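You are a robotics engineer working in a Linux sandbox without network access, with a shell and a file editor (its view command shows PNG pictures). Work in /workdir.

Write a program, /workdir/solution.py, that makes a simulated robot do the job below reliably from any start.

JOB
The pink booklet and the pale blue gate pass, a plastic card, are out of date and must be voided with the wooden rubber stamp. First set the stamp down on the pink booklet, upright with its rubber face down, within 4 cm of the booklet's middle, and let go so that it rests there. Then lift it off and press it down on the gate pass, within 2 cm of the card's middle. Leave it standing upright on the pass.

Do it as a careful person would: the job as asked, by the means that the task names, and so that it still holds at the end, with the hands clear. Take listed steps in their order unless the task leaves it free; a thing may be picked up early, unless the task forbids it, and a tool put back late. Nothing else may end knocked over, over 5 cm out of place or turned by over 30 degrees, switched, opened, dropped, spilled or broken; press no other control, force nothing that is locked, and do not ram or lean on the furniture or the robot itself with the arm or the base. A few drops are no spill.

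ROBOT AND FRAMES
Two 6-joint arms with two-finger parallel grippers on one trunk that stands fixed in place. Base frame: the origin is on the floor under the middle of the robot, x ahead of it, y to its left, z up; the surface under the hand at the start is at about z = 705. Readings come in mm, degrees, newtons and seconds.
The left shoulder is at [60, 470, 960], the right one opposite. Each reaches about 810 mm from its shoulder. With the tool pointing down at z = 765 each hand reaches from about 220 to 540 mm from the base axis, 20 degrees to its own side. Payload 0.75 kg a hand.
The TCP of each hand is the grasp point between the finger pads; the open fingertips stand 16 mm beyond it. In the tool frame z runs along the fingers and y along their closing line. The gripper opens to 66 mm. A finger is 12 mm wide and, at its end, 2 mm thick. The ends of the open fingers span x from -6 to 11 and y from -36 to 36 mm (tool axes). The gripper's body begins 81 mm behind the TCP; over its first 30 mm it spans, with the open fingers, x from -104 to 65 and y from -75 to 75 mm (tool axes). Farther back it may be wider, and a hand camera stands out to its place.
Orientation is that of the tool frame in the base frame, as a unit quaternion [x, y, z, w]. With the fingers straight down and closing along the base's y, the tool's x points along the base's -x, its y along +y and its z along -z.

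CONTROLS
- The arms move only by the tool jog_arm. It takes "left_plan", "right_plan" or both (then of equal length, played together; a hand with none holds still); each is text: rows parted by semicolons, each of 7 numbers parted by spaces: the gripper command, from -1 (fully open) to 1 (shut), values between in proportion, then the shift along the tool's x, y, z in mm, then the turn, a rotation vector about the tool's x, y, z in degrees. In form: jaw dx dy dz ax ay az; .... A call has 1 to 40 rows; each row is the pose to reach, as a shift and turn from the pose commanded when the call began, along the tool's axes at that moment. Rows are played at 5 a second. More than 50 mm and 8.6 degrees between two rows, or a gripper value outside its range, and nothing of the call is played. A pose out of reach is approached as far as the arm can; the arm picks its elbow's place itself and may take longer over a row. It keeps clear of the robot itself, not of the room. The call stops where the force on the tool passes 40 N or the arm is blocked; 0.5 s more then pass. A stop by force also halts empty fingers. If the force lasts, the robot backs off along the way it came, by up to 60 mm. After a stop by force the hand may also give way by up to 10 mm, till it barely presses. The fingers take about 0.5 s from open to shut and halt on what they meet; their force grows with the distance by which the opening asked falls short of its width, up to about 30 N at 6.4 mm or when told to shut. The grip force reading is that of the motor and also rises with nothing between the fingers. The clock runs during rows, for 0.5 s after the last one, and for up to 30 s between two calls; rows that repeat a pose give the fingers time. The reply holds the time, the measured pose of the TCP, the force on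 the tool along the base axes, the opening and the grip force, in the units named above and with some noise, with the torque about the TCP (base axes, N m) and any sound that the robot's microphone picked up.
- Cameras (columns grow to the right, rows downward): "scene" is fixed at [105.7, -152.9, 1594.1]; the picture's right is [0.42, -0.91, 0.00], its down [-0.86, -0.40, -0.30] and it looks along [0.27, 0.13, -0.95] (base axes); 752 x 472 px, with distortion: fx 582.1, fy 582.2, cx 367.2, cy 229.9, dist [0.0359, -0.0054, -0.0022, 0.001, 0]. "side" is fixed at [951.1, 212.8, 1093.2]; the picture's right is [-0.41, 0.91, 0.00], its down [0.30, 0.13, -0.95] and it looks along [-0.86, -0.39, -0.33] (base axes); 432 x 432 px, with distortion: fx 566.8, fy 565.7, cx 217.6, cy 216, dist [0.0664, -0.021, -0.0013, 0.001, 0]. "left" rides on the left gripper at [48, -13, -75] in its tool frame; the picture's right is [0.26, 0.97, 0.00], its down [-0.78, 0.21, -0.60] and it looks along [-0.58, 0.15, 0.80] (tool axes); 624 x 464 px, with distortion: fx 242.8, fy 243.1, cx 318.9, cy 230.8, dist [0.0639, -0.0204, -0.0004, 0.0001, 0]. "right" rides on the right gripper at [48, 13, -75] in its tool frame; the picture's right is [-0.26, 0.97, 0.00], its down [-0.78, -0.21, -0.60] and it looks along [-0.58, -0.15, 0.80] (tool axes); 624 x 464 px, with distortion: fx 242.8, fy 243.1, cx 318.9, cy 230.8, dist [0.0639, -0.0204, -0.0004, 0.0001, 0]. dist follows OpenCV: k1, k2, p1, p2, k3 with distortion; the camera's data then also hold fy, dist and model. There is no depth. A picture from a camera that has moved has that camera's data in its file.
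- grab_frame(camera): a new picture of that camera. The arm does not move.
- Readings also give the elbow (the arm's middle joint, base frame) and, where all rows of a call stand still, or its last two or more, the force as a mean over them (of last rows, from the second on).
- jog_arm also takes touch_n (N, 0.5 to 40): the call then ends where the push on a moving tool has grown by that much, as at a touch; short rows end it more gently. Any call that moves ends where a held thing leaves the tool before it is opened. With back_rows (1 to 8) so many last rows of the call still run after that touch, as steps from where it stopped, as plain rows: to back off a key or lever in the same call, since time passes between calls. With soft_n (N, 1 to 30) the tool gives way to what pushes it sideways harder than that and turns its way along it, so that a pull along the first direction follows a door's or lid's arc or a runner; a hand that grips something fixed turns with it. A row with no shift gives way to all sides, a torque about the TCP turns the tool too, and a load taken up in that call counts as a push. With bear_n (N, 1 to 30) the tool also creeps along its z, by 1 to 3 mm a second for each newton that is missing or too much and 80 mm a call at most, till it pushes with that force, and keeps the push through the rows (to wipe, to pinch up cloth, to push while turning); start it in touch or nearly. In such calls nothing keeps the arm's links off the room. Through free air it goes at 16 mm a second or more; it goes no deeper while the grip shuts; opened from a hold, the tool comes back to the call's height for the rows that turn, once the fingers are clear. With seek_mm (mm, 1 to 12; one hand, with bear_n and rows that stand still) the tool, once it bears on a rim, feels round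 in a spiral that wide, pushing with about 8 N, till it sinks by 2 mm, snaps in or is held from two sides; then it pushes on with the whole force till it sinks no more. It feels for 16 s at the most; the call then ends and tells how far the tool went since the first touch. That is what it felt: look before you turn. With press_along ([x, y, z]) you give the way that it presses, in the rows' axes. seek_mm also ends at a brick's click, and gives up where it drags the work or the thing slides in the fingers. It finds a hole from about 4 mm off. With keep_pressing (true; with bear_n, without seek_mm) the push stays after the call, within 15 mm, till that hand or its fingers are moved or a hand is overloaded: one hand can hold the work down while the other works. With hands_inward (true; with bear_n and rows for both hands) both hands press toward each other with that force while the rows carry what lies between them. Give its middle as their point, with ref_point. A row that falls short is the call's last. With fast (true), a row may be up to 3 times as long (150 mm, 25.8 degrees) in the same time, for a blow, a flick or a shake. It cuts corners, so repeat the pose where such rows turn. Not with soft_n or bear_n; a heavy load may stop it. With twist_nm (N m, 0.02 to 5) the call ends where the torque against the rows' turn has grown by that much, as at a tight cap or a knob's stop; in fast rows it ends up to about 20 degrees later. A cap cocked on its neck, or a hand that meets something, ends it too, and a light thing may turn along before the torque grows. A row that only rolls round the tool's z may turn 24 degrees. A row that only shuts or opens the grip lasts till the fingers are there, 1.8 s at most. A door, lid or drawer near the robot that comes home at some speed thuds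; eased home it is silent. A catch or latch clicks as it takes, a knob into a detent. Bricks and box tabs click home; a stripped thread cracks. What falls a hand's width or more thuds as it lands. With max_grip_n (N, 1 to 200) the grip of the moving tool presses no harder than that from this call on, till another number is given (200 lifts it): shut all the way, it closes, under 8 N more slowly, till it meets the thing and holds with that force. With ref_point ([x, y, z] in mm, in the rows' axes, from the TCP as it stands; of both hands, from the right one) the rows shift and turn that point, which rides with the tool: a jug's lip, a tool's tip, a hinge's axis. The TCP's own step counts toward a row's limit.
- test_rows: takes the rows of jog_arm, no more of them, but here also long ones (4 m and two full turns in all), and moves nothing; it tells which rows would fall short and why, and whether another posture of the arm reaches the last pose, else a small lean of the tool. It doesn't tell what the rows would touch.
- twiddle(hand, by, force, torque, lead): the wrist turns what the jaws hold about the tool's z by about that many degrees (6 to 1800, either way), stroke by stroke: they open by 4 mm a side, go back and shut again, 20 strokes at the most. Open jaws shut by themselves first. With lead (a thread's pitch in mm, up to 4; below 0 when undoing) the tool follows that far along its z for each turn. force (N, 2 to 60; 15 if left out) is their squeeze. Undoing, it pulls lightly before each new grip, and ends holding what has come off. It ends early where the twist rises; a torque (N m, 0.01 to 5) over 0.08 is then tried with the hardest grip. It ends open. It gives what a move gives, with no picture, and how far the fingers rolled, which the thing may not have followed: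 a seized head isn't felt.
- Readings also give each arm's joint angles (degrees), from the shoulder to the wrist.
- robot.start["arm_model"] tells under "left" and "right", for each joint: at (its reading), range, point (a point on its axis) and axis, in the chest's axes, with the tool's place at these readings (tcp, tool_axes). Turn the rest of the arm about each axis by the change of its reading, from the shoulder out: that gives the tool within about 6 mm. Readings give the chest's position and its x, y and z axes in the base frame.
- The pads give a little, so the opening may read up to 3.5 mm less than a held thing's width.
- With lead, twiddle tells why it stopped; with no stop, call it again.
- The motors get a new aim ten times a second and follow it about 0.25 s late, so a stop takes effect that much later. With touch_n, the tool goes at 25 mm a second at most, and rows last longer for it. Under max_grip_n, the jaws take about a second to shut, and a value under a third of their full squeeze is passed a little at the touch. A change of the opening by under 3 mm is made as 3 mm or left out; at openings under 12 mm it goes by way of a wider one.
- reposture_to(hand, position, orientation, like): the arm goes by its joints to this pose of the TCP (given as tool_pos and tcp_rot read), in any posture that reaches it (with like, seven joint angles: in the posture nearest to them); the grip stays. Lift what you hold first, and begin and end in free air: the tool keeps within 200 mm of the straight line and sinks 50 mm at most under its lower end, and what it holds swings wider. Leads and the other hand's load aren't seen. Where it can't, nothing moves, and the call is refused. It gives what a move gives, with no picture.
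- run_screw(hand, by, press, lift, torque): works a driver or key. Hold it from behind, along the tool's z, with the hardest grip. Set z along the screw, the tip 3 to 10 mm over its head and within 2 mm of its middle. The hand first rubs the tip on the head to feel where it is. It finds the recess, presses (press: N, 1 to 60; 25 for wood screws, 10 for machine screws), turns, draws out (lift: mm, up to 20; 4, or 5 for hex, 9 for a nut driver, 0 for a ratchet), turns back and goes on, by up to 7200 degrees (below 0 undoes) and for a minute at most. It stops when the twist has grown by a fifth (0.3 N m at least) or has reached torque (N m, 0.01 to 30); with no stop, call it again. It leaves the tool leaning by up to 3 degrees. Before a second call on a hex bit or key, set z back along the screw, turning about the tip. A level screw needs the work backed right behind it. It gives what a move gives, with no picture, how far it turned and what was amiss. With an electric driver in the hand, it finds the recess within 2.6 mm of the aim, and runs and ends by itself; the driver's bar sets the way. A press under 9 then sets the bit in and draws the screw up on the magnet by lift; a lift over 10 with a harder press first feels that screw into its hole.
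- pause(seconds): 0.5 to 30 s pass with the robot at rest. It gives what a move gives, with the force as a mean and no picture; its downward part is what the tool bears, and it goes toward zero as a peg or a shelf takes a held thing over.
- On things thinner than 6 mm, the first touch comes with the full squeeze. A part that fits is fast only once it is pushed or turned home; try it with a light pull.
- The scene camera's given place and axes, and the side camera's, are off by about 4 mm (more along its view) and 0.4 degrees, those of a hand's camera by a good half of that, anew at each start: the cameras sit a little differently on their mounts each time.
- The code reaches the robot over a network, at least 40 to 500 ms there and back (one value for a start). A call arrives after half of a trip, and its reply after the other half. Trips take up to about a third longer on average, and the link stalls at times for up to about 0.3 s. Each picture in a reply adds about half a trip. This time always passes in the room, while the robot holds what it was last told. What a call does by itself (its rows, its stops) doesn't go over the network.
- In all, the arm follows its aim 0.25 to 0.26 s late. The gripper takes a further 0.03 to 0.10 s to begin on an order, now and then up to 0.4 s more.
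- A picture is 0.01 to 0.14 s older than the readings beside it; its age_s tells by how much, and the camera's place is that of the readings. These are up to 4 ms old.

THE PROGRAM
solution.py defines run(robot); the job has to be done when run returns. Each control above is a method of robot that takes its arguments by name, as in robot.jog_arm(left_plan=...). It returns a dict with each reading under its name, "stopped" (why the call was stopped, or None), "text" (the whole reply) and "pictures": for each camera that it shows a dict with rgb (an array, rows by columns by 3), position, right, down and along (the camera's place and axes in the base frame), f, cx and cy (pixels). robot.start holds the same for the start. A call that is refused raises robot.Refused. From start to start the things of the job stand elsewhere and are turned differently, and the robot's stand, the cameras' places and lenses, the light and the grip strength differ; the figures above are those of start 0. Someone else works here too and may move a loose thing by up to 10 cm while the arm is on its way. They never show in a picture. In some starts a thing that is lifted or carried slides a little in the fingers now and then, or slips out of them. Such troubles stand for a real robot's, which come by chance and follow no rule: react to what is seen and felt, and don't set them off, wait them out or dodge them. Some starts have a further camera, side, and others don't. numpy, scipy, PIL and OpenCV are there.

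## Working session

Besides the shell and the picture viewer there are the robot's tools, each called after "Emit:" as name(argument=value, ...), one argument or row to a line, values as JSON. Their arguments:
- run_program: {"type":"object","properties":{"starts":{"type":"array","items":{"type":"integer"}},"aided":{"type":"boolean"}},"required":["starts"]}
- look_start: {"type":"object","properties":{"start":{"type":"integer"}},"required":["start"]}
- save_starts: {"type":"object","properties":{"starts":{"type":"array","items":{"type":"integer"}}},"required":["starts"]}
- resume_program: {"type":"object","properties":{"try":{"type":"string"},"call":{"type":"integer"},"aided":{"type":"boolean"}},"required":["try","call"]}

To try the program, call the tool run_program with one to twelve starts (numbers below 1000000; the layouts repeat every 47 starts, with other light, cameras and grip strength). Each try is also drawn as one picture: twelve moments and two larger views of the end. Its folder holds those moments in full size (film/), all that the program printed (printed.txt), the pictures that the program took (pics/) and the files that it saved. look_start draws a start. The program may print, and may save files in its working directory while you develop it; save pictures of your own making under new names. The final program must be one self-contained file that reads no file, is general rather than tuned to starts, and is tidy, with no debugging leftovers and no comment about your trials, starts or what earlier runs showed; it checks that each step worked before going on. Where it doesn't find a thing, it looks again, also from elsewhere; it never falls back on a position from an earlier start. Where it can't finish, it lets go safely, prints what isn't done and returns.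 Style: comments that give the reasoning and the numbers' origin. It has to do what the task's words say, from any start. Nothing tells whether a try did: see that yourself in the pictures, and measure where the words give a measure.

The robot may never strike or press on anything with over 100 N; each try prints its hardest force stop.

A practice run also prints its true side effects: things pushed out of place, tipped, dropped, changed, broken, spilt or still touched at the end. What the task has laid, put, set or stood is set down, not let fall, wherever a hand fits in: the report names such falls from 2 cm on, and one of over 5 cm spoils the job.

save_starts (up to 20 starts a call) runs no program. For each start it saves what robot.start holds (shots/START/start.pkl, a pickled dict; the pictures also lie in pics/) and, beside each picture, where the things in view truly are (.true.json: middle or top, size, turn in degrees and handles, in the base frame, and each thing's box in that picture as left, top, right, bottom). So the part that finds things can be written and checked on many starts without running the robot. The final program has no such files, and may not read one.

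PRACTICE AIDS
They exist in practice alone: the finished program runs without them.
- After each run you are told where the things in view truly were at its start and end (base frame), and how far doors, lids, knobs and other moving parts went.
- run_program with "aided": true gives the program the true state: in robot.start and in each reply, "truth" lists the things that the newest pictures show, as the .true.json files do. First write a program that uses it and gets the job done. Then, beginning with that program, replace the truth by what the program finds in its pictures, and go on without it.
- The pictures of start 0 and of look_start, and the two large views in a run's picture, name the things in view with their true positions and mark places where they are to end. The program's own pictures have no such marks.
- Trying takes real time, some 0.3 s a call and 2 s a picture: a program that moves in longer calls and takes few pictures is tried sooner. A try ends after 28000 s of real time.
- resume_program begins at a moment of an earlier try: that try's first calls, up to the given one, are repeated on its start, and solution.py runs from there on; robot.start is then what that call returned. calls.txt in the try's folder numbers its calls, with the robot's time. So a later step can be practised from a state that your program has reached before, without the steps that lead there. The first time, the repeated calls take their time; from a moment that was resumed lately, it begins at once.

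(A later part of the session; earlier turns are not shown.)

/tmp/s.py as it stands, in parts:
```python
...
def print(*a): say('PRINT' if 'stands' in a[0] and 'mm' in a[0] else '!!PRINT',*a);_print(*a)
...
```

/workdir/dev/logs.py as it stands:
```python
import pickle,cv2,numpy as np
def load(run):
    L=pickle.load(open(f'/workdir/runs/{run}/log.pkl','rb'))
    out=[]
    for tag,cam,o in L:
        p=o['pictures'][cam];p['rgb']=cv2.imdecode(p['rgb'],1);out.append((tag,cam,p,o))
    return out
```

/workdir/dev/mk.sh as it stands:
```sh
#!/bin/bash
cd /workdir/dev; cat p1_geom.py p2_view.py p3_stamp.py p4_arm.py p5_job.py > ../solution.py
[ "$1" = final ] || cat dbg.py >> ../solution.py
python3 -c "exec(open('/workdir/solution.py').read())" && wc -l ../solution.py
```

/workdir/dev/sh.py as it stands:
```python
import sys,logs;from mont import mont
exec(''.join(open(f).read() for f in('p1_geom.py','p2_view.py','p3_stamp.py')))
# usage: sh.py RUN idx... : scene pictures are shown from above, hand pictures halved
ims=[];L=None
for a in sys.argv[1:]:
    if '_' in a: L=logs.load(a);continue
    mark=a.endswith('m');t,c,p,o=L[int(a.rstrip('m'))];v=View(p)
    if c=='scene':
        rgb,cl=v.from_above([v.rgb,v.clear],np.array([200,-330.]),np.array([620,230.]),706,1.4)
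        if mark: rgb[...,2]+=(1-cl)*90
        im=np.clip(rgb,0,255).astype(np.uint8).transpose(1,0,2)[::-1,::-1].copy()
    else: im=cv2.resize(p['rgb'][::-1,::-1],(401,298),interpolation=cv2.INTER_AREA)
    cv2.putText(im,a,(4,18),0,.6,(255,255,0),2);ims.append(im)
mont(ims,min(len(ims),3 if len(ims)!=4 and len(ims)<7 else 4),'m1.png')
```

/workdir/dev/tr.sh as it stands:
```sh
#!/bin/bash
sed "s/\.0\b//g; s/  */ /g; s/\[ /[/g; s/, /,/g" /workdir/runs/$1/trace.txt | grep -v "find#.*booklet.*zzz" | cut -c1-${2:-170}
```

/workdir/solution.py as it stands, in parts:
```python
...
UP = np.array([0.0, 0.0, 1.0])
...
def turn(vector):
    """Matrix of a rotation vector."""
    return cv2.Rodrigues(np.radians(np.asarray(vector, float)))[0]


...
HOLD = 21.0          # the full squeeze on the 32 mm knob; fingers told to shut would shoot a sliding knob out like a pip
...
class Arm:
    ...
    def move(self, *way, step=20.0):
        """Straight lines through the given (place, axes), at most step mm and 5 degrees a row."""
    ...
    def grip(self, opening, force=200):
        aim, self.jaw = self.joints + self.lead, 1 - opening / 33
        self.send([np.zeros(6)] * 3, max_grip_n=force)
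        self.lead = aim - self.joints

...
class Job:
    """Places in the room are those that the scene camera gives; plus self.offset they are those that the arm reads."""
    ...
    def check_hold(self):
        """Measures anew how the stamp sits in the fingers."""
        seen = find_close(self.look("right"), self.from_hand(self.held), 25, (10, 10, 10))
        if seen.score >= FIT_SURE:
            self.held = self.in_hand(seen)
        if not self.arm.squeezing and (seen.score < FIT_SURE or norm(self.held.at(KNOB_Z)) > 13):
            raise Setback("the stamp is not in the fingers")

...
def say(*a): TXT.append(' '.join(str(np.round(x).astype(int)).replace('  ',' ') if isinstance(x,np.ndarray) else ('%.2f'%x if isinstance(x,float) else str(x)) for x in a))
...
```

Emit:
run_program(
  starts=[202,212,213,214],
  aided=true,
)

```text
start 202: the program ran to its end; ended at 107 s after 60 calls; force stops 0; side effects: stamp tipped; pink leaflet was pushed out of place; stamp was dropped, not set down; stamp was not pressed home; picture: runs/028_start202/film.png
truly, at the start (base frame, mm): rubber stamp middle [326.0, -170.0, 744.0], turned -90.0 degrees; pink booklet middle [388.0, 84.0, 756.0], turned -138.0 degrees; expired gate pass middle [279.0, -63.0, 706.0], turned -136.0 degrees; sketch book middle [418.0, 262.0, 883.0], turned -91.0 degrees; garden catalogue middle [425.0, 276.0, 868.0], turned -91.0 degrees; rural architecture book middle [424.0, 290.0, 860.0], turned -91.0 degrees; stove catalogue middle [428.0, 303.0, 858.0], turned -91.0 degrees; bin bag roll middle [282.0, 198.0, 738.0], turned -93.0 degrees; ironwork catalogue middle [431.0, 314.0, 855.0], turned -91.0 degrees; magazine file middle [418.0, 303.0, 862.0],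 turned -91.0 degrees; roof light catalogue middle [433.0, 326.0, 853.0], turned -91.0 degrees; stair catalogue middle [426.0, 338.0, 860.0], turned -91.0 degrees; filled bin bag middle [615.0, -165.0, 781.0]; casement catalogue middle [431.0, 346.0, 858.0], turned -91.0 degrees; drafting machine beam middle [588.0, 108.0, 740.0], slid to 0.0 (shut -420.0, open 20.0); drafting tape middle [530.0, -415.0, 714.0], turned -90.0 degrees
truly, at the end (base frame, mm): rubber stamp middle [424.0, -33.0, 721.0], turned -66.0 degrees; pink booklet middle [406.0, 31.0, 735.0], turned -173.0 degrees; expired gate pass middle [279.0, -63.0, 706.0], turned -136.0 degrees; eraser middle [510.0, -485.0, 711.0], turned -20.0 degrees; drafting tape middle [530.0, -415.0, 714.0], turned -90.0 degrees; clutch pencil middle [540.0, -570.0, 710.0], turned 2.0 degrees; clutch pencil middle [540.0, -600.0, 710.0], turned -3.0 degrees; calculator clear key middle [490.0, -667.0, 722.0], slid to -0.0 (shut 0.0, open 3.0); calculator one key middle [516.0, -669.0, 722.0], slid to -0.0 (shut 0.0, open 3.0); calculator four key middle [542.0, -671.0, 722.0], slid to -0.0 (shut 0.0, open 3.0); calculator zero key middle [488.0, -693.0, 722.0], slid to -0.0 (shut 0.0, open 3.0); stair catalogue middle [426.0, 338.0, 860.0], turned -91.0 degrees; casement catalogue middle [431.0, 346.0, 858.0], turned -91.0 degrees; calculator two key middle [514.0, -695.0, 722.0], slid to -0.0 (shut 0.0, open 3.0); calculator seven key middle [568.0, -673.0, 722.0], slid to -0.0 (shut 0.0, open 3.0); calculator five key middle [540.0, -697.0, 722.0], slid to -0.0 (shut 0.0, open 3.0)
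truly, parts that move: drafting machine beam slides from -420 (shut) to 20 (open) mm: 0 at the start, -0.1 to 0 on the way, -0 at the end; folded drafting arm protractor head turns from -45 (shut) to 45 (open) degrees: -0 at the start, -0 to -0 on the way, -0 at the end; calculator clear key slides from 0 (shut) to 3 (open) mm: -0 at the start, -0 to -0 on the way, -0 at the end; calculator one key slides from 0 (shut) to 3 (open) mm: -0 at the start, -0 to -0 on the way, -0 at the end; calculator four key slides from 0 (shut) to 3 (open) mm: -0 at the start, -0 to -0 on the way, -0 at the end; calculator zero key slides from 0 (shut) to 3 (open) mm: -0 at the start, -0 to -0 on the way, -0 at the end; calculator two key slides from 0 (shut) to 3 (open) mm: -0 at the start, -0 to -0 on the way, -0 at the end; calculator seven key slides from 0 (shut) to 3 (open) mm: -0 at the start, -0 to -0 on the way, -0 at the end
The stamp stands 14 mm from the middle of the booklet.
Trying again: the right arm was stopped: stopped in row 14 (right hand): the held thing left the tool; the commanded pose is now the measured one.
Not stamped: the gate pass, as the stamp has fallen where the fingers would knock the booklet down.

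start 212: the program ran to its end; ended at 157 s after 109 calls; force stops 0; side effects: none; picture: runs/028_start212/film.png
truly, at the start (base frame, mm): rubber stamp middle [357.0, -36.0, 744.0], turned -90.0 degrees; pink booklet middle [488.0, 84.0, 756.0], turned -138.0 degrees; expired gate pass middle [439.0, -214.0, 706.0], turned 153.0 degrees; bin bag roll middle [382.0, 198.0, 738.0], turned -93.0 degrees; sketch book middle [518.0, 262.0, 883.0], turned -91.0 degrees; garden catalogue middle [525.0, 276.0, 868.0], turned -91.0 degrees; rural architecture book middle [524.0, 290.0, 860.0], turned -91.0 degrees; stove catalogue middle [528.0, 303.0, 858.0], turned -91.0 degrees; ironwork catalogue middle [531.0, 314.0, 855.0], turned -91.0 degrees; magazine file middle [518.0, 303.0, 862.0], turned -91.0 degrees; roof light catalogue middle [533.0, 326.0, 853.0], turned -91.0 degrees; stair catalogue middle [526.0, 338.0, 860.0], turned -91.0 degrees; casement catalogue middle [531.0, 346.0, 858.0], turned -91.0 degrees; bin bag roll tail middle [345.0, 302.0, 710.0], its own corners [[306.0, 367.0, 705.0], [299.0, 247.0, 710.0], [384.0, 242.0, 708.0], [390.0, 362.0, 705.0]], 96% lying open; filled bin bag middle [715.0, -165.0, 781.0]; drafting machine beam middle [688.0, 108.0, 740.0], slid to 0.0 (shut -420.0, open 20.0)
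truly, at the end (base frame, mm): rubber stamp middle [439.0, -213.0, 745.0], turned -109.0 degrees; pink booklet middle [488.0, 89.0, 756.0], turned -137.0 degrees; expired gate pass middle [439.0, -214.0, 706.0], turned 153.0 degrees; eraser middle [610.0, -485.0, 711.0], turned -20.0 degrees; drafting tape middle [630.0, -415.0, 714.0], turned -90.0 degrees; clutch pencil middle [640.0, -570.0, 710.0], turned 2.0 degrees; clutch pencil middle [640.0, -600.0, 710.0], turned -3.0 degrees; calculator clear key middle [590.0, -667.0, 722.0], slid to -0.0 (shut 0.0, open 3.0); stair catalogue middle [526.0, 338.0, 860.0], turned -91.0 degrees; calculator one key middle [616.0, -669.0, 722.0], slid to -0.0 (shut 0.0, open 3.0); casement catalogue middle [531.0, 346.0, 858.0], turned -91.0 degrees; calculator zero key middle [588.0, -693.0, 722.0], slid to -0.0 (shut 0.0, open 3.0); sketch book middle [518.0, 262.0, 883.0], turned -91.0 degrees; roof light catalogue middle [533.0, 326.0, 853.0], turned -91.0 degrees; ironwork catalogue middle [531.0, 314.0, 855.0], turned -91.0 degrees; stove catalogue middle [528.0, 303.0, 858.0], turned -91.0 degrees
truly, parts that move: drafting machine beam slides from -420 (shut) to 20 (open) mm: 0 at the start, -0.6 to 0 on the way, -0.5 at the end; calculator clear key slides from 0 (shut) to 3 (open) mm: -0 at the start, -0 to -0 on the way, -0 at the end; calculator one key slides from 0 (shut) to 3 (open) mm: -0 at the start, -0 to -0 on the way, -0 at the end; calculator zero key slides from 0 (shut) to 3 (open) mm: -0 at the start, -0 to -0 on the way, -0 at the end
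Trying again: the right arm fell short.
The stamp stands 17 mm from the middle of the booklet.
The stamp stands 3 mm from the middle of the gate pass.

start 213: the program ran to its end; ended at 101 s after 76 calls; force stops 0; side effects: none; picture: runs/028_start213/film.png
truly, at the start (base frame, mm): rubber stamp middle [438.0, -71.0, 744.0], turned -90.0 degrees; pink booklet middle [388.0, 134.0, 756.0], turned -138.0 degrees; expired gate pass middle [355.0, -8.0, 706.0], turned 94.0 degrees; sketch book middle [418.0, 312.0, 883.0], turned -91.0 degrees; filled bin bag middle [615.0, -115.0, 781.0]; rural architecture book middle [424.0, 340.0, 860.0], turned -91.0 degrees; stove catalogue middle [428.0, 353.0, 858.0], turned -91.0 degrees; ironwork catalogue middle [431.0, 364.0, 855.0], turned -91.0 degrees; roof light catalogue middle [433.0, 376.0, 853.0], turned -91.0 degrees; stair catalogue middle [426.0, 388.0, 860.0], turned -91.0 degrees; magazine file middle [418.0, 353.0, 862.0], turned -91.0 degrees; bin bag roll middle [282.0, 248.0, 738.0], turned -93.0 degrees; drafting tape middle [530.0, -365.0, 714.0], turned -90.0 degrees; drawing lamp upper arm middle [733.0, 41.0, 1080.0], turned to -0.0 degrees (shut -5.0, open 35.0); drafting machine beam middle [588.0, 158.0, 740.0], slid to 0.0 (shut -420.0, open 20.0); bin bag roll tail middle [245.0, 352.0, 710.0], its own corners [[206.0, 417.0, 705.0], [199.0, 297.0, 710.0], [284.0, 292.0, 708.0], [290.0, 412.0, 705.0]], 96% lying open
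truly, at the end (base frame, mm): rubber stamp middle [359.0, -5.0, 745.0], turned -79.0 degrees; pink booklet middle [391.0, 135.0, 756.0], turned -138.0 degrees; expired gate pass middle [355.0, -8.0, 706.0], turned 94.0 degrees; eraser middle [510.0, -435.0, 711.0], turned -20.0 degrees; drafting tape middle [530.0, -365.0, 714.0], turned -90.0 degrees; clutch pencil middle [540.0, -520.0, 710.0], turned 2.0 degrees; clutch pencil middle [540.0, -550.0, 710.0], turned -3.0 degrees; calculator one key middle [516.0, -619.0, 722.0], slid to -0.0 (shut 0.0, open 3.0); calculator four key middle [542.0, -621.0, 722.0], slid to -0.0 (shut 0.0, open 3.0); calculator two key middle [514.0, -645.0, 722.0], slid to -0.0 (shut 0.0, open 3.0); stair catalogue middle [426.0, 388.0, 860.0], turned -91.0 degrees; calculator seven key middle [568.0, -623.0, 722.0], slid to -0.0 (shut 0.0, open 3.0); sketch book middle [418.0, 312.0, 883.0], turned -91.0 degrees; calculator five key middle [540.0, -647.0, 722.0], slid to -0.0 (shut 0.0, open 3.0); roof light catalogue middle [433.0, 376.0, 853.0], turned -91.0 degrees; ironwork catalogue middle [431.0, 364.0, 855.0], turned -91.0 degrees
truly, parts that move: drawing lamp upper arm turns from -5 (shut) to 35 (open) degrees: -0 at the start, -0 to -0 on the way, -0 at the end; drafting machine beam slides from -420 (shut) to 20 (open) mm: 0 at the start, 0 to 0 on the way, -0 at the end; calculator clear key slides from 0 (shut) to 3 (open) mm: -0 at the start, -0 to -0 on the way, -0 at the end; calculator one key slides from 0 (shut) to 3 (open) mm: -0 at the start, -0 to -0 on the way, -0 at the end; calculator four key slides from 0 (shut) to 3 (open) mm: -0 at the start, -0 to -0 on the way, -0 at the end; calculator zero key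 slides from 0 (shut) to 3 (open) mm: -0 at the start, -0 to -0 on the way, -0 at the end; calculator two key slides from 0 (shut) to 3 (open) mm: -0 at the start, -0 to -0 on the way, -0 at the end; calculator seven key slides from 0 (shut) to 3 (open) mm: -0 at the start, -0 to -0 on the way, -0 at the end
The stamp stands 18 mm from the middle of the booklet.
The stamp stands 6 mm from the middle of the gate pass.

start 214: the program ran to its end; ended at 97 s after 76 calls; force stops 0; side effects: none; picture: runs/028_start214/film.png
truly, at the start (base frame, mm): rubber stamp middle [262.0, -60.0, 744.0], turned -90.0 degrees; pink booklet middle [438.0, 84.0, 756.0], turned -138.0 degrees; expired gate pass middle [412.0, -76.0, 706.0], turned -42.0 degrees; sketch book middle [468.0, 263.0, 883.0], turned -91.0 degrees; rural architecture book middle [474.0, 290.0, 860.0], turned -91.0 degrees; stove catalogue middle [478.0, 303.0, 858.0], turned -91.0 degrees; bin bag roll middle [332.0, 198.0, 738.0], turned -93.0 degrees; ironwork catalogue middle [481.0, 314.0, 855.0], turned -91.0 degrees; roof light catalogue middle [483.0, 326.0, 853.0], turned -91.0 degrees; stair catalogue middle [476.0, 338.0, 860.0], turned -91.0 degrees; filled bin bag middle [665.0, -165.0, 781.0]; magazine file middle [468.0, 303.0, 862.0], turned -91.0 degrees; casement catalogue middle [481.0, 346.0, 858.0], turned -91.0 degrees; drafting tape middle [580.0, -415.0, 714.0], turned -90.0 degrees; bin bag roll tail middle [295.0, 302.0, 710.0], its own corners [[255.0, 367.0, 705.0], [249.0, 247.0, 710.0], [334.0, 242.0, 708.0], [340.0, 362.0, 705.0]], 96% lying open; drafting machine beam middle [638.0, 109.0, 740.0], slid to 0.0 (shut -420.0, open 20.0)
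truly, at the end (base frame, mm): rubber stamp middle [406.0, -79.0, 745.0], turned -152.0 degrees; pink booklet middle [439.0, 85.0, 756.0], turned -138.0 degrees; expired gate pass middle [412.0, -76.0, 706.0], turned -42.0 degrees; eraser middle [560.0, -485.0, 711.0], turned -20.0 degrees; drafting tape middle [580.0, -415.0, 714.0], turned -90.0 degrees; clutch pencil middle [590.0, -570.0, 710.0], turned 2.0 degrees; clutch pencil middle [590.0, -600.0, 710.0], turned -3.0 degrees; calculator clear key middle [540.0, -667.0, 722.0], slid to -0.0 (shut 0.0, open 3.0); calculator one key middle [566.0, -669.0, 722.0], slid to -0.0 (shut 0.0, open 3.0); calculator zero key middle [538.0, -693.0, 722.0], slid to -0.0 (shut 0.0, open 3.0); stair catalogue middle [476.0, 338.0, 860.0], turned -91.0 degrees; casement catalogue middle [481.0, 346.0, 858.0], turned -91.0 degrees; calculator four key middle [592.0, -671.0, 722.0], slid to -0.0 (shut 0.0, open 3.0); calculator two key middle [564.0, -695.0, 722.0], slid to -0.0 (shut 0.0, open 3.0); sketch book middle [468.0, 263.0, 883.0], turned -91.0 degrees; roof light catalogue middle [483.0, 326.0, 853.0], turned -91.0 degrees
truly, parts that move: drafting machine beam slides from -420 (shut) to 20 (open) mm: 0 at the start, 0 to 0.1 on the way, 0.1 at the end; folded drafting arm protractor head turns from -45 (shut) to 45 (open) degrees: -0 at the start, -0 to -0 on the way, -0 at the end; drawing lamp upper arm turns from -5 (shut) to 35 (open) degrees: -0 at the start, -0 to -0 on the way, -0 at the end; calculator clear key slides from 0 (shut) to 3 (open) mm: -0 at the start, -0 to -0 on the way, -0 at the end; calculator one key slides from 0 (shut) to 3 (open) mm: -0 at the start, -0 to -0 on the way, -0 at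 the end; calculator zero key slides from 0 (shut) to 3 (open) mm: -0 at the start, -0 to -0 on the way, -0 at the end; calculator four key slides from 0 (shut) to 3 (open) mm: -0 at the start, -0 to -0 on the way, -0 at the end; calculator two key slides from 0 (shut) to 3 (open) mm: -0 at the start, -0 to -0 on the way, -0 at the end
The stamp stands 23 mm from the middle of the booklet.
The stamp stands 6 mm from the middle of the gate pass.
```

```bash
cd /workdir; dev/tr.sh 028_start202 200 | awk '/^CARRY/{n++} n>=2' | head -16; echo; dev/tr.sh 028_start212 200 | awk '/^CARRY/{n++} n>=1' | grep -v find# | head -42
```

```text
CARRY offset [0 10 -9]
 jog t91 [368 117 824] F [8 11 -11] g 26.40 16 j [0 -9 0] 
 close#21 0.57 tilt 5 d [0 0 0] err [-12 14 -8] inhand [2 1 -4] T [378,100,812] 1
 see#22 0.62 d [-2 3 0] err [-13 4 -1]
 find#22 b 0.35 v0.3 err [-12 6 1]
 !!MOVED B [388,85,756] [406,31,735] -138.00 -173.00 28
 jog t97 [313 -19 837] F [2 0 0] g 19.60 0 j [-33 -33 18] stopped in row 14 (right hand): the held thing left the tool; the commanded pose is now the measured one !!
!!PRINT Trying again: the right arm was stopped: stopped in row 14 (right hand): the held thing left the tool; the commanded pose is now the measured one.
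SURVEY offset [1 8 -9]
 jog t99 [313 -19 837] F [1 1 -1] g 54.40 0 j [-33 -33 18] 
 jog t101 [313 -17 902] F [0 0 -9] g 54.40 0 j [-45 -25 32] 
 rep t103 [438 -436 911] F [12 1 -8] g 54.40 0 j [0 -15 0] 
 findS#23 0.75 tilt 90 [408 -26 721] err [-16 8 0]
 find#23 b 0.65 v0.8 err [-21 3 22]
 !!TRACKED booklet [10 -59 0]
STAND_UP offset [1 8 -9]

CARRY offset [18 -1 1]
 jog t31 [365 -38 780] F [6 8 -12] g 25.70 20 j [0 -35 0] 
 close#6 0.54 tilt 4 d [0 -1 0] err [10 -1 1] inhand [-3 0 -3] T [354,-38,761] 0
 see#7 0.82 d [-4 2 0] err [-11 0 0]
 jog t34 [388 -14 782] F [-8 -9 6] g 25.70 20 j [0 -30 0] 
 close#8 0.56 tilt 4 d [0 0 0] err [11 -2 0] inhand [-3 0 -2] T [377,-12,763] 1
 see#9 0.80 d [-2 2 0] err [-11 1 -1]
 jog t40 [492 97 830] F [-10 -18 4] g 24.40 15 j [-5 1 5] 
 close#10 0.58 tilt 9 d [-3 -3 2] err [9 0 1] inhand [-2 1 -7] T [483,93,812] 8
 !!HOLD [-2 1 -7 -3 5 5] True
 see#11 0.75 d [2 -3 0] err [-11 -1 0]
SET_DOWN offset [21 -1 1]
 jog t42 [492 108 819] F [-14 -19 4] g 24.40 14 j [-2 11 2] 
 close#12 0.60 tilt 10 d [0 0 0] err [9 1 0] inhand [-2 1 -7] T [481,102,803] 7
 jog t44 [491 109 814] F [-3 -4 9] g 24.40 14 j [2 8 -2] 
 jogB t48 [492 109 814] F [-1 0 8] g 24.40 15 j [4 8 -3] 
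 jog t50 [492 107 812] F [5 7 2] g 24.20 14 j [3 9 -3] 
 close#13 0.57 tilt 6 d [0 -1 1] err [9 -1 0] inhand [-2 0 -8] T [481,102,797] 4
 !!HOLD [-2 0 -8 -1 8 3] True
 jog t52 [491 106 810] F [4 4 2] g 54.10 0 j [0 10 0] 
 jog t55 [444 45 863] F [12 16 -7] g 54.10 0 j [-1 0 -2] 
 close#14 0.65 tilt 3 d [-3 4 -2] err [8 1 -1] inhand [-6 -4 88] T [484,102,796] 0
 jog t57 [443 45 867] F [2 4 -9] g 54.10 0 j [0 0 -4] !! right hand out of reach,approached as far as the arm can: row 2 (row 2: the arm can't take that pose from this posture; short by 18 mm and 0 de
!!PRINT Trying again: the right arm fell short.
SURVEY offset [21 -1 -1]
 jog t58 [443 45 868] F [5 5 -9] g 54.10 0 j [0 0 -4] 
 jog t59 [444 42 898] F [0 -1 -8] g 54.10 0 j [-1 4 -2] 
 rep t62 [437 -435 910] F [12 1 -5] g 54.10 0 j [1 -14 -1] 
 findS#15 0.77 tilt 0 [476 100 796] err [-8 -2 0]
PICK_UP offset [21 -1 -1]
 rep t65 [450 35 927] F [-10 -12 2] g 54.10 0 j [1 0 -1] 
 jog t67 [448 36 852] F [3 2 5] g 54.10 0 j [1 -9 -1] 
 close#17 0.67 tilt 3 d [-2 3 0] err [10 -1 -1] inhand [-11 3 86] T [484,102,796] 0
 jog t70 [466 67 808] F [-10 -14 6] g 54.10 0 j [-1 -8 1] 
 jog t71 [468 71 817] F [0 -2 -6] g 54.10 0 j [1 -8 -1] 
 close#18 0.64 tilt 3 d [-1 0 1] err [9 -1 0] inhand [-21 -1 32] T [484,102,796] 0
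 jog t74 [488 104 806] F [-16 -13 6] g 54.10 0 j [12 0 -12] 
 jog t75 [493 103 813] F [-1 0 -8] g 54.10 0 j [11 0 -11] 
 close#19 0.63 tilt 3 d [0 2 0] err [9 1 1] inhand [-5 0 -3] T [484,102,796] 0
 jog t77 [494 106 820] F [-2 -1 -8] g 54.10 0 j [11 0 -11] 
 jog t79 [495 107 822] F [13 11 -2] g 26.00 19 j [10 0 -10] 
 close#20 0.56 tilt 3 d [0 2 2] err [9 2 1] inhand [2 0 -2] T [483,104,798] 1
```

```bash
cd /workdir/dev; python3 - <<'E'
import logs
for r in ['028_start212']:
    L=logs.load(r)
    for t,c,p,o in L[5:16]:
        T=o['T'];print(t,c,T['B']['centre'],T['B']['yaw'],T['B']['tilt'],'S',T['S']['centre'],T['S']['yaw'],T['S']['tilt'])
E
python3 sh.py 028_start212 8 9 10 11 12 13; cd ..; for r in 213 214; do dev/tr.sh 028_start$r 150 | awk '/^CARRY/{f=1} /^SET_DOWN/{f=0} f' | grep -v "find#\|see#"; done
```

```text
5 right [488.0, 84.0, 756.0] -138.0 0 S [356.0, -34.0, 745.0] -89.0 1
6 right [488.0, 84.0, 756.0] -138.0 0 S [354.0, -38.0, 761.0] -89.0 0
7 scene [488.0, 84.0, 756.0] -138.0 0 S [354.0, -38.0, 761.0] -89.0 0
8 right [488.0, 84.0, 756.0] -138.0 0 S [377.0, -12.0, 763.0] -90.0 1
9 scene [488.0, 84.0, 756.0] -138.0 0 S [377.0, -12.0, 763.0] -90.0 1
10 right [488.0, 84.0, 756.0] -138.0 0 S [483.0, 93.0, 812.0] -91.0 8
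11 scene [488.0, 84.0, 756.0] -138.0 0 S [483.0, 93.0, 812.0] -91.0 8
12 right [488.0, 84.0, 756.0] -138.0 0 S [481.0, 102.0, 803.0] -90.0 7
13 right [490.0, 87.0, 756.0] -138.0 0 S [481.0, 102.0, 797.0] -88.0 4
14 right [490.0, 87.0, 756.0] -138.0 0 S [484.0, 102.0, 796.0] -89.0 0
15 scene [490.0, 87.0, 756.0] -138.0 0 S [484.0, 102.0, 796.0] -89.0 0
CARRY offset [3 -6 -2]
 jog t27 [440 -77 778] F [10 8 -14] g 27.40 32 j [0 -33 0] 
 close#6 0.50 tilt 2 d [-1 0 1] err [7 -3 -1] inhand [-6 -1 -1] T [435,-74,763] 0
 jog t30 [419 13 777] F [-9 -14 7] g 27.40 32 j [1 -24 -1] 
 close#8 0.56 tilt 2 d [0 0 0] err [8 -2 -2] inhand [-6 -1 -1] T [413,16,762] 0
 jog t36 [389 143 827] F [-11 -20 5] g 27.20 33 j [1 -2 -1] 
 close#10 0.61 tilt 2 d [0 0 0] err [6 -1 -2] inhand [-6 -1 -1] T [384,146,813] 1
CARRY offset [0 -6 -3]
 jog t68 [390 152 831] F [11 22 -12] g 26.90 32 j [-2 -2 2] 
 close#21 0.61 tilt 2 d [0 0 0] err [6 -1 -2] inhand [-2 -1 -3] T [384,151,815] 1
 jog t74 [334 -7 781] F [-6 -9 10] g 26.70 32 j [-18 -35 9] 
 close#23 0.54 tilt 3 d [0 1 0] err [9 -2 -1] inhand [-2 -1 -3] T [326,-6,764] 1
 jog t77 [313 -80 782] F [7 9 -13] g 26.70 32 j [-34 -46 10] 
 close#25 0.55 tilt 3 d [0 0 0] err [9 -1 -2] inhand [-3 -1 -3] T [304,-80,765] 1
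 jog t80 [367 -6 783] F [-6 -12 7] g 26.70 32 j [-1 -32 0] 
 close#27 0.52 tilt 3 d [1 1 0] err [8 -2 -1] inhand [-3 -1 -2] T [359,-5,767] 1
CARRY offset [10 2 -2]
 jog t27 [257 -56 783] F [8 7 -12] g 26.20 26 j [-63 -48 21] 
 close#6 0.48 tilt 7 d [-1 -3 2] err [-6 3 -1] inhand [0 1 -4] T [262,-62,764] 2
 jog t30 [314 0 781] F [-6 -12 7] g 26.20 26 j [-31 -28 18] 
 close#8 0.45 tilt 2 d [0 -1 0] err [-3 4 -1] inhand [0 1 -4] T [314,-9,763] 6
 jog t36 [424 102 830] F [-12 -17 4] g 26.50 27 j [2 -6 -2] 
 close#10 0.47 tilt 5 d [0 0 -6] err [0 5 -1] inhand [5 1 -1] T [421,96,805] 7
CARRY offset [14 6 -1]
 jog t66 [424 111 834] F [9 18 -10] g 26.00 24 j [-1 -5 -1] 
 close#21 0.47 tilt 3 d [0 0 0] err [0 5 -1] inhand [0 1 -5] T [423,103,816] 3
 jog t72 [379 -51 780] F [-7 -8 8] g 26.00 25 j [0 -36 1] 
 close#23 0.44 tilt 7 d [3 2 -6] err [4 8 -2] inhand [3 -1 2] T [379,-59,758] 7
 !!HOLD [3 -1 2 -2 7 3] True
 jog t75 [348 -130 790] F [7 9 -12] g 25.50 17 j [-25 -35 10] 
 close#25 0.51 tilt 9 d [1 2 1] err [3 12 -3] inhand [1 -1 3] T [349,-143,769] 10
 !!HOLD [1 -1 3 -4 6 8] True
 jog t78 [404 -59 786] F [-7 -12 6] g 25.50 17 j [-1 -24 0] 
 close#27 0.53 tilt 9 d [-1 -1 0] err [5 9 -4] inhand [2 -1 2] T [402,-70,766] 10
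```

View /workdir/dev/m1.png

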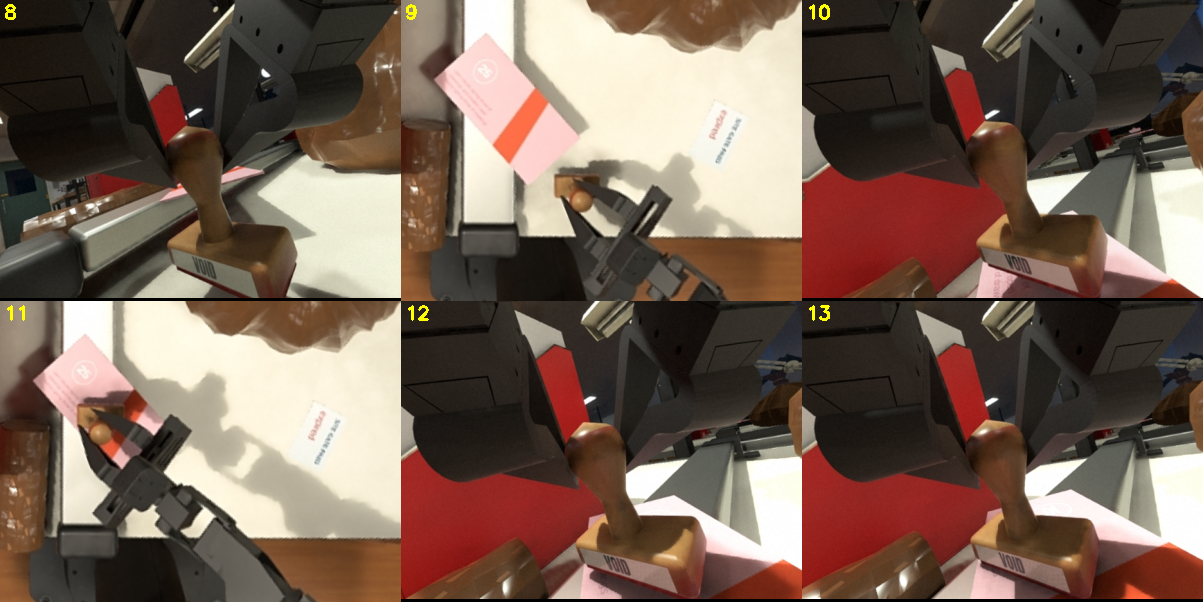

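```bash
cd /workdir/dev; cat > fake_over.py <<'E'

_sd=Job.set_down
def _fake_sd(s,place,force):
    if force>5 and not ST.get('faked'):
        ST['faked']=1
        a=s.arm
        k=int(abs(s.home[0])*7)%2
        if k: a.move((a.pos+8*UP,turn(a.rot[:,2]*35)@a.rot))
        a.grip(40);say('!!FAKE dropped',k);a.move((a.pos+40*UP,a.rot));a.grip(HOLD)
        s.check_hold()
    return _sd(s,place,force)
Job.set_down=_fake_sd
E
./mk.sh; cat fake_over.py >> ../solution.py
```

```text
1055 ../solution.py
```

Emit:
run_program(
  starts=[215,216,217,218,219],
  aided=true,
)

```text
start 215: the program ran to its end; ended at 159 s after 136 calls; force stops 0; side effects: none; picture: runs/029_start215/film.png
truly, at the start (base frame, mm): rubber stamp middle [230.0, -14.0, 744.0], turned -90.0 degrees; pink booklet middle [388.0, 84.0, 756.0], turned -138.0 degrees; expired gate pass middle [382.0, -25.0, 706.0], turned -120.0 degrees; sketch book middle [418.0, 263.0, 883.0], turned -91.0 degrees; rural architecture book middle [424.0, 290.0, 860.0], turned -91.0 degrees; stove catalogue middle [428.0, 303.0, 858.0], turned -91.0 degrees; ironwork catalogue middle [431.0, 314.0, 855.0], turned -91.0 degrees; roof light catalogue middle [433.0, 326.0, 853.0], turned -91.0 degrees; stair catalogue middle [426.0, 338.0, 860.0], turned -91.0 degrees; magazine file middle [418.0, 303.0, 862.0], turned -91.0 degrees; casement catalogue middle [431.0, 346.0, 858.0], turned -91.0 degrees; bin bag roll middle [282.0, 198.0, 738.0], turned -93.0 degrees; filled bin bag middle [615.0, -165.0, 781.0]; bin bag roll tail middle [245.0, 302.0, 710.0], its own corners [[205.0, 367.0, 705.0], [199.0, 247.0, 710.0], [284.0, 242.0, 708.0], [290.0, 362.0, 705.0]], 96% lying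 open; drafting machine beam middle [588.0, 109.0, 740.0], slid to 0.0 (shut -420.0, open 20.0); drafting tape middle [530.0, -415.0, 714.0], turned -90.0 degrees
truly, at the end (base frame, mm): rubber stamp middle [382.0, -22.0, 745.0], turned -167.0 degrees; pink booklet middle [398.0, 117.0, 756.0], turned -139.0 degrees; expired gate pass middle [382.0, -25.0, 706.0], turned -120.0 degrees; eraser middle [510.0, -485.0, 711.0], turned -20.0 degrees; drafting tape middle [530.0, -415.0, 714.0], turned -90.0 degrees; clutch pencil middle [540.0, -570.0, 710.0], turned 2.0 degrees; clutch pencil middle [540.0, -600.0, 710.0], turned -3.0 degrees; calculator one key middle [516.0, -669.0, 722.0], slid to -0.0 (shut 0.0, open 3.0); stair catalogue middle [426.0, 338.0, 860.0], turned -91.0 degrees; casement catalogue middle [431.0, 346.0, 858.0], turned -91.0 degrees; calculator four key middle [542.0, -671.0, 722.0], slid to -0.0 (shut 0.0, open 3.0); calculator two key middle [514.0, -695.0, 722.0], slid to -0.0 (shut 0.0, open 3.0); calculator seven key middle [568.0, -672.0, 722.0], slid to -0.0 (shut 0.0, open 3.0); roof light catalogue middle [433.0, 326.0, 853.0], turned -91.0 degrees; sketch book middle [418.0, 263.0, 883.0], turned -91.0 degrees; ironwork catalogue middle [431.0, 314.0, 855.0], turned -91.0 degrees
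truly, parts that move: drafting machine beam slides from -420 (shut) to 20 (open) mm: 0 at the start, -0.2 to 0 on the way, -0.1 at the end; folded drafting arm protractor head turns from -45 (shut) to 45 (open) degrees: -0 at the start, -0 to -0 on the way, -0 at the end; calculator clear key slides from 0 (shut) to 3 (open) mm: -0 at the start, -0 to -0 on the way, -0 at the end; calculator one key slides from 0 (shut) to 3 (open) mm: -0 at the start, -0 to -0 on the way, -0 at the end; calculator four key slides from 0 (shut) to 3 (open) mm: -0 at the start, -0 to -0 on the way, -0 at the end; calculator zero key slides from 0 (shut) to 3 (open) mm: -0 at the start, -0 to -0 on the way, -0 at the end; calculator two key slides from 0 (shut) to 3 (open) mm: -0 at the start, -0 to -0 on the way, -0 at the end; calculator seven key slides from 0 (shut) to 3 (open) mm: -0 at the start, -0 to -0 on the way, -0 at the end
The stamp stands 23 mm from the middle of the booklet.
Trying again: the stamp slid in the fingers.
Trying again: the stamp is not in the fingers.
The stamp stands 2 mm from the middle of the gate pass.

start 216: the program ran to its end; ended at 136 s after 104 calls; force stops 0; side effects: none; picture: runs/029_start216/film.png
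truly, at the start (base frame, mm): rubber stamp middle [359.0, -191.0, 744.0], turned -90.0 degrees; pink booklet middle [438.0, 84.0, 756.0], turned -138.0 degrees; expired gate pass middle [467.0, -160.0, 706.0], turned 70.0 degrees; sketch book middle [468.0, 262.0, 883.0], turned -91.0 degrees; bin bag roll middle [332.0, 198.0, 738.0], turned -93.0 degrees; drafting tape middle [580.0, -415.0, 714.0], turned -90.0 degrees; magazine file middle [468.0, 303.0, 862.0], turned -91.0 degrees; stair catalogue middle [476.0, 338.0, 860.0], turned -91.0 degrees; eraser middle [560.0, -485.0, 711.0], turned -20.0 degrees; filled bin bag middle [665.0, -165.0, 781.0]; bin bag roll tail middle [295.0, 302.0, 710.0], its own corners [[256.0, 367.0, 705.0], [249.0, 247.0, 710.0], [334.0, 242.0, 708.0], [340.0, 362.0, 705.0]], 96% lying open; drafting machine beam middle [638.0, 108.0, 740.0], slid to 0.0 (shut -420.0, open 20.0); clutch pencil middle [590.0, -570.0, 710.0], turned 2.0 degrees; clutch pencil middle [590.0, -600.0, 710.0], turned -3.0 degrees; drawing lamp upper arm middle [783.0, -9.0, 1080.0], turned to -0.0 degrees (shut -5.0, open 35.0); calculator clear key middle [540.0, -667.0, 722.0], slid to -0.0 (shut 0.0, open 3.0)
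truly, at the end (base frame, mm): rubber stamp middle [464.0, -159.0, 745.0], turned -91.0 degrees; pink booklet middle [438.0, 87.0, 756.0], turned -138.0 degrees; expired gate pass middle [467.0, -160.0, 706.0], turned 70.0 degrees; eraser middle [560.0, -485.0, 711.0], turned -20.0 degrees; drafting tape middle [580.0, -415.0, 714.0], turned -90.0 degrees; clutch pencil middle [590.0, -570.0, 710.0], turned 2.0 degrees; clutch pencil middle [590.0, -600.0, 710.0], turned -3.0 degrees; calculator clear key middle [540.0, -667.0, 722.0], slid to -0.0 (shut 0.0, open 3.0); calculator one key middle [566.0, -669.0, 722.0], slid to -0.0 (shut 0.0, open 3.0); calculator zero key middle [538.0, -693.0, 722.0], slid to -0.0 (shut 0.0, open 3.0); calculator four key middle [592.0, -671.0, 722.0], slid to -0.0 (shut 0.0, open 3.0); stair catalogue middle [476.0, 338.0, 860.0], turned -91.0 degrees; calculator two key middle [564.0, -695.0, 722.0], slid to -0.0 (shut 0.0, open 3.0); sketch book middle [468.0, 262.0, 883.0], turned -91.0 degrees; calculator seven key middle [618.0, -673.0, 722.0], slid to -0.0 (shut 0.0, open 3.0); calculator equals key middle [536.0, -719.0, 722.0], slid to -0.0 (shut 0.0, open 3.0)
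truly, parts that move: drafting machine beam slides from -420 (shut) to 20 (open) mm: 0 at the start, -0.1 to 0 on the way, -0.1 at the end; drawing lamp upper arm turns from -5 (shut) to 35 (open) degrees: -0 at the start, -0 to -0 on the way, -0 at the end; calculator clear key slides from 0 (shut) to 3 (open) mm: -0 at the start, -0 to -0 on the way, -0 at the end; calculator one key slides from 0 (shut) to 3 (open) mm: -0 at the start, -0 to -0 on the way, -0 at the end; calculator zero key slides from 0 (shut) to 3 (open) mm: -0 at the start, -0 to -0 on the way, -0 at the end; calculator two key slides from 0 (shut) to 3 (open) mm: -0 at the start, -0 to -0 on the way, -0 at the end; calculator equals key slides from 0 (shut) to 3 (open) mm: -0 at the start, -0 to -0 on the way, -0 at the end; calculator three key slides from 0 (shut) to 3 (open) mm: -0 at the start, -0 to -0 on the way, -0 at the end
The stamp stands 32 mm from the middle of the booklet.
Trying again: the stamp is not in the fingers.
The stamp stands 2 mm from the middle of the gate pass.

start 217: the program ran to its end; ended at 200 s after 165 calls; force stops 0; side effects: none; picture: runs/029_start217/film.png
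truly, at the start (base frame, mm): rubber stamp middle [376.0, -120.0, 744.0], turned -90.0 degrees; pink booklet middle [488.0, 134.0, 756.0], turned -138.0 degrees; expired gate pass middle [430.0, 8.0, 706.0], turned 47.0 degrees; sketch book middle [518.0, 313.0, 883.0], turned -91.0 degrees; bin bag roll middle [382.0, 248.0, 738.0], turned -93.0 degrees; rural architecture book middle [524.0, 340.0, 860.0], turned -91.0 degrees; ironwork catalogue middle [531.0, 364.0, 855.0], turned -91.0 degrees; roof light catalogue middle [533.0, 376.0, 853.0], turned -91.0 degrees; stair catalogue middle [526.0, 388.0, 860.0], turned -91.0 degrees; magazine file middle [518.0, 353.0, 862.0], turned -91.0 degrees; filled bin bag middle [715.0, -115.0, 781.0]; bin bag roll tail middle [345.0, 352.0, 710.0], its own corners [[305.0, 417.0, 705.0], [299.0, 297.0, 710.0], [384.0, 292.0, 708.0], [390.0, 412.0, 705.0]], 96% lying open; drafting tape middle [630.0, -365.0, 714.0], turned -90.0 degrees
truly, at the end (base frame, mm): rubber stamp middle [429.0, 14.0, 745.0], turned -83.0 degrees; pink booklet middle [487.0, 134.0, 756.0], turned -138.0 degrees; expired gate pass middle [430.0, 8.0, 706.0], turned 47.0 degrees; eraser middle [610.0, -435.0, 711.0], turned -20.0 degrees; drafting tape middle [630.0, -365.0, 714.0], turned -90.0 degrees; clutch pencil middle [640.0, -520.0, 710.0], turned 2.0 degrees; calculator clear key middle [590.0, -617.0, 722.0], slid to -0.0 (shut 0.0, open 3.0); clutch pencil middle [640.0, -550.0, 710.0], turned -3.0 degrees; calculator zero key middle [588.0, -643.0, 722.0], slid to -0.0 (shut 0.0, open 3.0); calculator one key middle [616.0, -619.0, 722.0], slid to -0.0 (shut 0.0, open 3.0); calculator two key middle [614.0, -645.0, 722.0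], slid to -0.0 (shut 0.0, open 3.0); calculator equals key middle [586.0, -669.0, 722.0], slid to -0.0 (shut 0.0, open 3.0); calculator four key middle [642.0, -621.0, 722.0], slid to -0.0 (shut 0.0, open 3.0); sketch book middle [518.0, 313.0, 883.0], turned -91.0 degrees; stair catalogue middle [526.0, 388.0, 860.0], turned -91.0 degrees; calculator three key middle [612.0, -671.0, 722.0], slid to -0.0 (shut 0.0, open 3.0)
truly, parts that move: calculator clear key slides from 0 (shut) to 3 (open) mm: -0 at the start, -0 to -0 on the way, -0 at the end; calculator seven key slides from 0 (shut) to 3 (open) mm: -0 at the start, -0 to -0 on the way, -0 at the end; calculator eight key slides from 0 (shut) to 3 (open) mm: -0 at the start, -0 to -0 on the way, -0 at the end; drafting machine beam slides from -420 (shut) to 20 (open) mm: 0 at the start, -0.1 to 0 on the way, 0 at the end; drawing lamp upper arm turns from -5 (shut) to 35 (open) degrees: -0 at the start, -0 to -0 on the way, -0 at the end; calculator zero key slides from 0 (shut) to 3 (open) mm: -0 at the start, -0 to -0 on the way, -0 at the end; calculator one key slides from 0 (shut) to 3 (open) mm: -0 at the start, -0 to -0 on the way, -0 at the end; calculator two key slides from 0 (shut) to 3 (open) mm: -0 at the start, -0 to -0 on the way, -0 at the end
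The stamp stands 30 mm from the middle of the booklet.
Trying again: the stamp slid in the fingers.
Trying again: the stamp is not in the fingers.
Trying again: the stamp slid in the fingers.
The stamp stands 7 mm from the middle of the gate pass.

start 218: the program ran to its end; ended at 121 s after 107 calls; force stops 0; side effects: none; picture: runs/029_start218/film.png
truly, at the start (base frame, mm): rubber stamp middle [309.0, -80.0, 744.0], turned -90.0 degrees; pink booklet middle [438.0, 84.0, 756.0], turned -138.0 degrees; expired gate pass middle [462.0, -192.0, 706.0], turned 27.0 degrees; sketch book middle [468.0, 262.0, 883.0], turned -91.0 degrees; garden catalogue middle [475.0, 276.0, 868.0], turned -91.0 degrees; rural architecture book middle [474.0, 290.0, 860.0], turned -91.0 degrees; stove catalogue middle [478.0, 303.0, 858.0], turned -91.0 degrees; bin bag roll middle [332.0, 198.0, 738.0], turned -93.0 degrees; ironwork catalogue middle [481.0, 314.0, 855.0], turned -91.0 degrees; roof light catalogue middle [483.0, 326.0, 853.0], turned -91.0 degrees; stair catalogue middle [476.0, 338.0, 860.0], turned -91.0 degrees; magazine file middle [468.0, 303.0, 862.0], turned -91.0 degrees; casement catalogue middle [481.0, 346.0, 858.0], turned -91.0 degrees; bin bag roll tail middle [295.0, 302.0, 710.0], its own corners [[256.0, 367.0, 705.0], [249.0, 247.0, 710.0], [334.0, 242.0, 708.0], [340.0, 362.0, 705.0]], 96% lying open; filled bin bag middle [665.0, -165.0, 781.0]; drafting machine beam middle [638.0, 108.0, 740.0], slid to 0.0 (shut -420.0, open 20.0)
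truly, at the end (base frame, mm): rubber stamp middle [461.0, -187.0, 745.0], turned -117.0 degrees; pink booklet middle [438.0, 84.0, 756.0], turned -138.0 degrees; expired gate pass middle [459.0, -194.0, 706.0], turned 27.0 degrees; eraser middle [560.0, -485.0, 711.0], turned -20.0 degrees; drafting tape middle [580.0, -415.0, 714.0], turned -90.0 degrees; clutch pencil middle [590.0, -570.0, 710.0], turned 2.0 degrees; clutch pencil middle [590.0, -600.0, 710.0], turned -3.0 degrees; calculator clear key middle [540.0, -667.0, 722.0], slid to -0.0 (shut 0.0, open 3.0); calculator one key middle [566.0, -669.0, 722.0], slid to -0.0 (shut 0.0, open 3.0); calculator zero key middle [538.0, -693.0, 722.0], slid to -0.0 (shut 0.0, open 3.0); stair catalogue middle [476.0, 338.0, 860.0], turned -91.0 degrees; casement catalogue middle [481.0, 346.0, 858.0], turned -91.0 degrees; calculator four key middle [592.0, -671.0, 722.0], slid to -0.0 (shut 0.0, open 3.0); calculator two key middle [564.0, -695.0, 722.0], slid to -0.0 (shut 0.0, open 3.0); sketch book middle [468.0, 262.0, 883.0], turned -91.0 degrees; roof light catalogue middle [483.0, 326.0, 853.0], turned -91.0 degrees
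truly, parts that move: drafting machine beam slides from -420 (shut) to 20 (open) mm: 0 at the start, -0.1 to 0 on the way, -0.1 at the end; folded drafting arm protractor head turns from -45 (shut) to 45 (open) degrees: -0 at the start, -0 to -0 on the way, -0 at the end; calculator clear key slides from 0 (shut) to 3 (open) mm: -0 at the start, -0 to -0 on the way, -0 at the end; calculator zero key slides from 0 (shut) to 3 (open) mm: -0 at the start, -0 to -0 on the way, -0 at the end; calculator equals key slides from 0 (shut) to 3 (open) mm: -0 at the start, -0 to -0 on the way, -0 at the end; calculator one key slides from 0 (shut) to 3 (open) mm: -0 at the start, -0 to -0 on the way, -0 at the end; calculator four key slides from 0 (shut) to 3 (open) mm: -0 at the start, -0 to -0 on the way, -0 at the end; calculator two key slides from 0 (shut) to 3 (open) mm: -0 at the start, -0 to -0 on the way, -0 at the end
The stamp stands 16 mm from the middle of the booklet.
Trying again: the stamp is not in the fingers.
The stamp stands 5 mm from the middle of the gate pass.

start 219: the simulator could not run this start; take another
```

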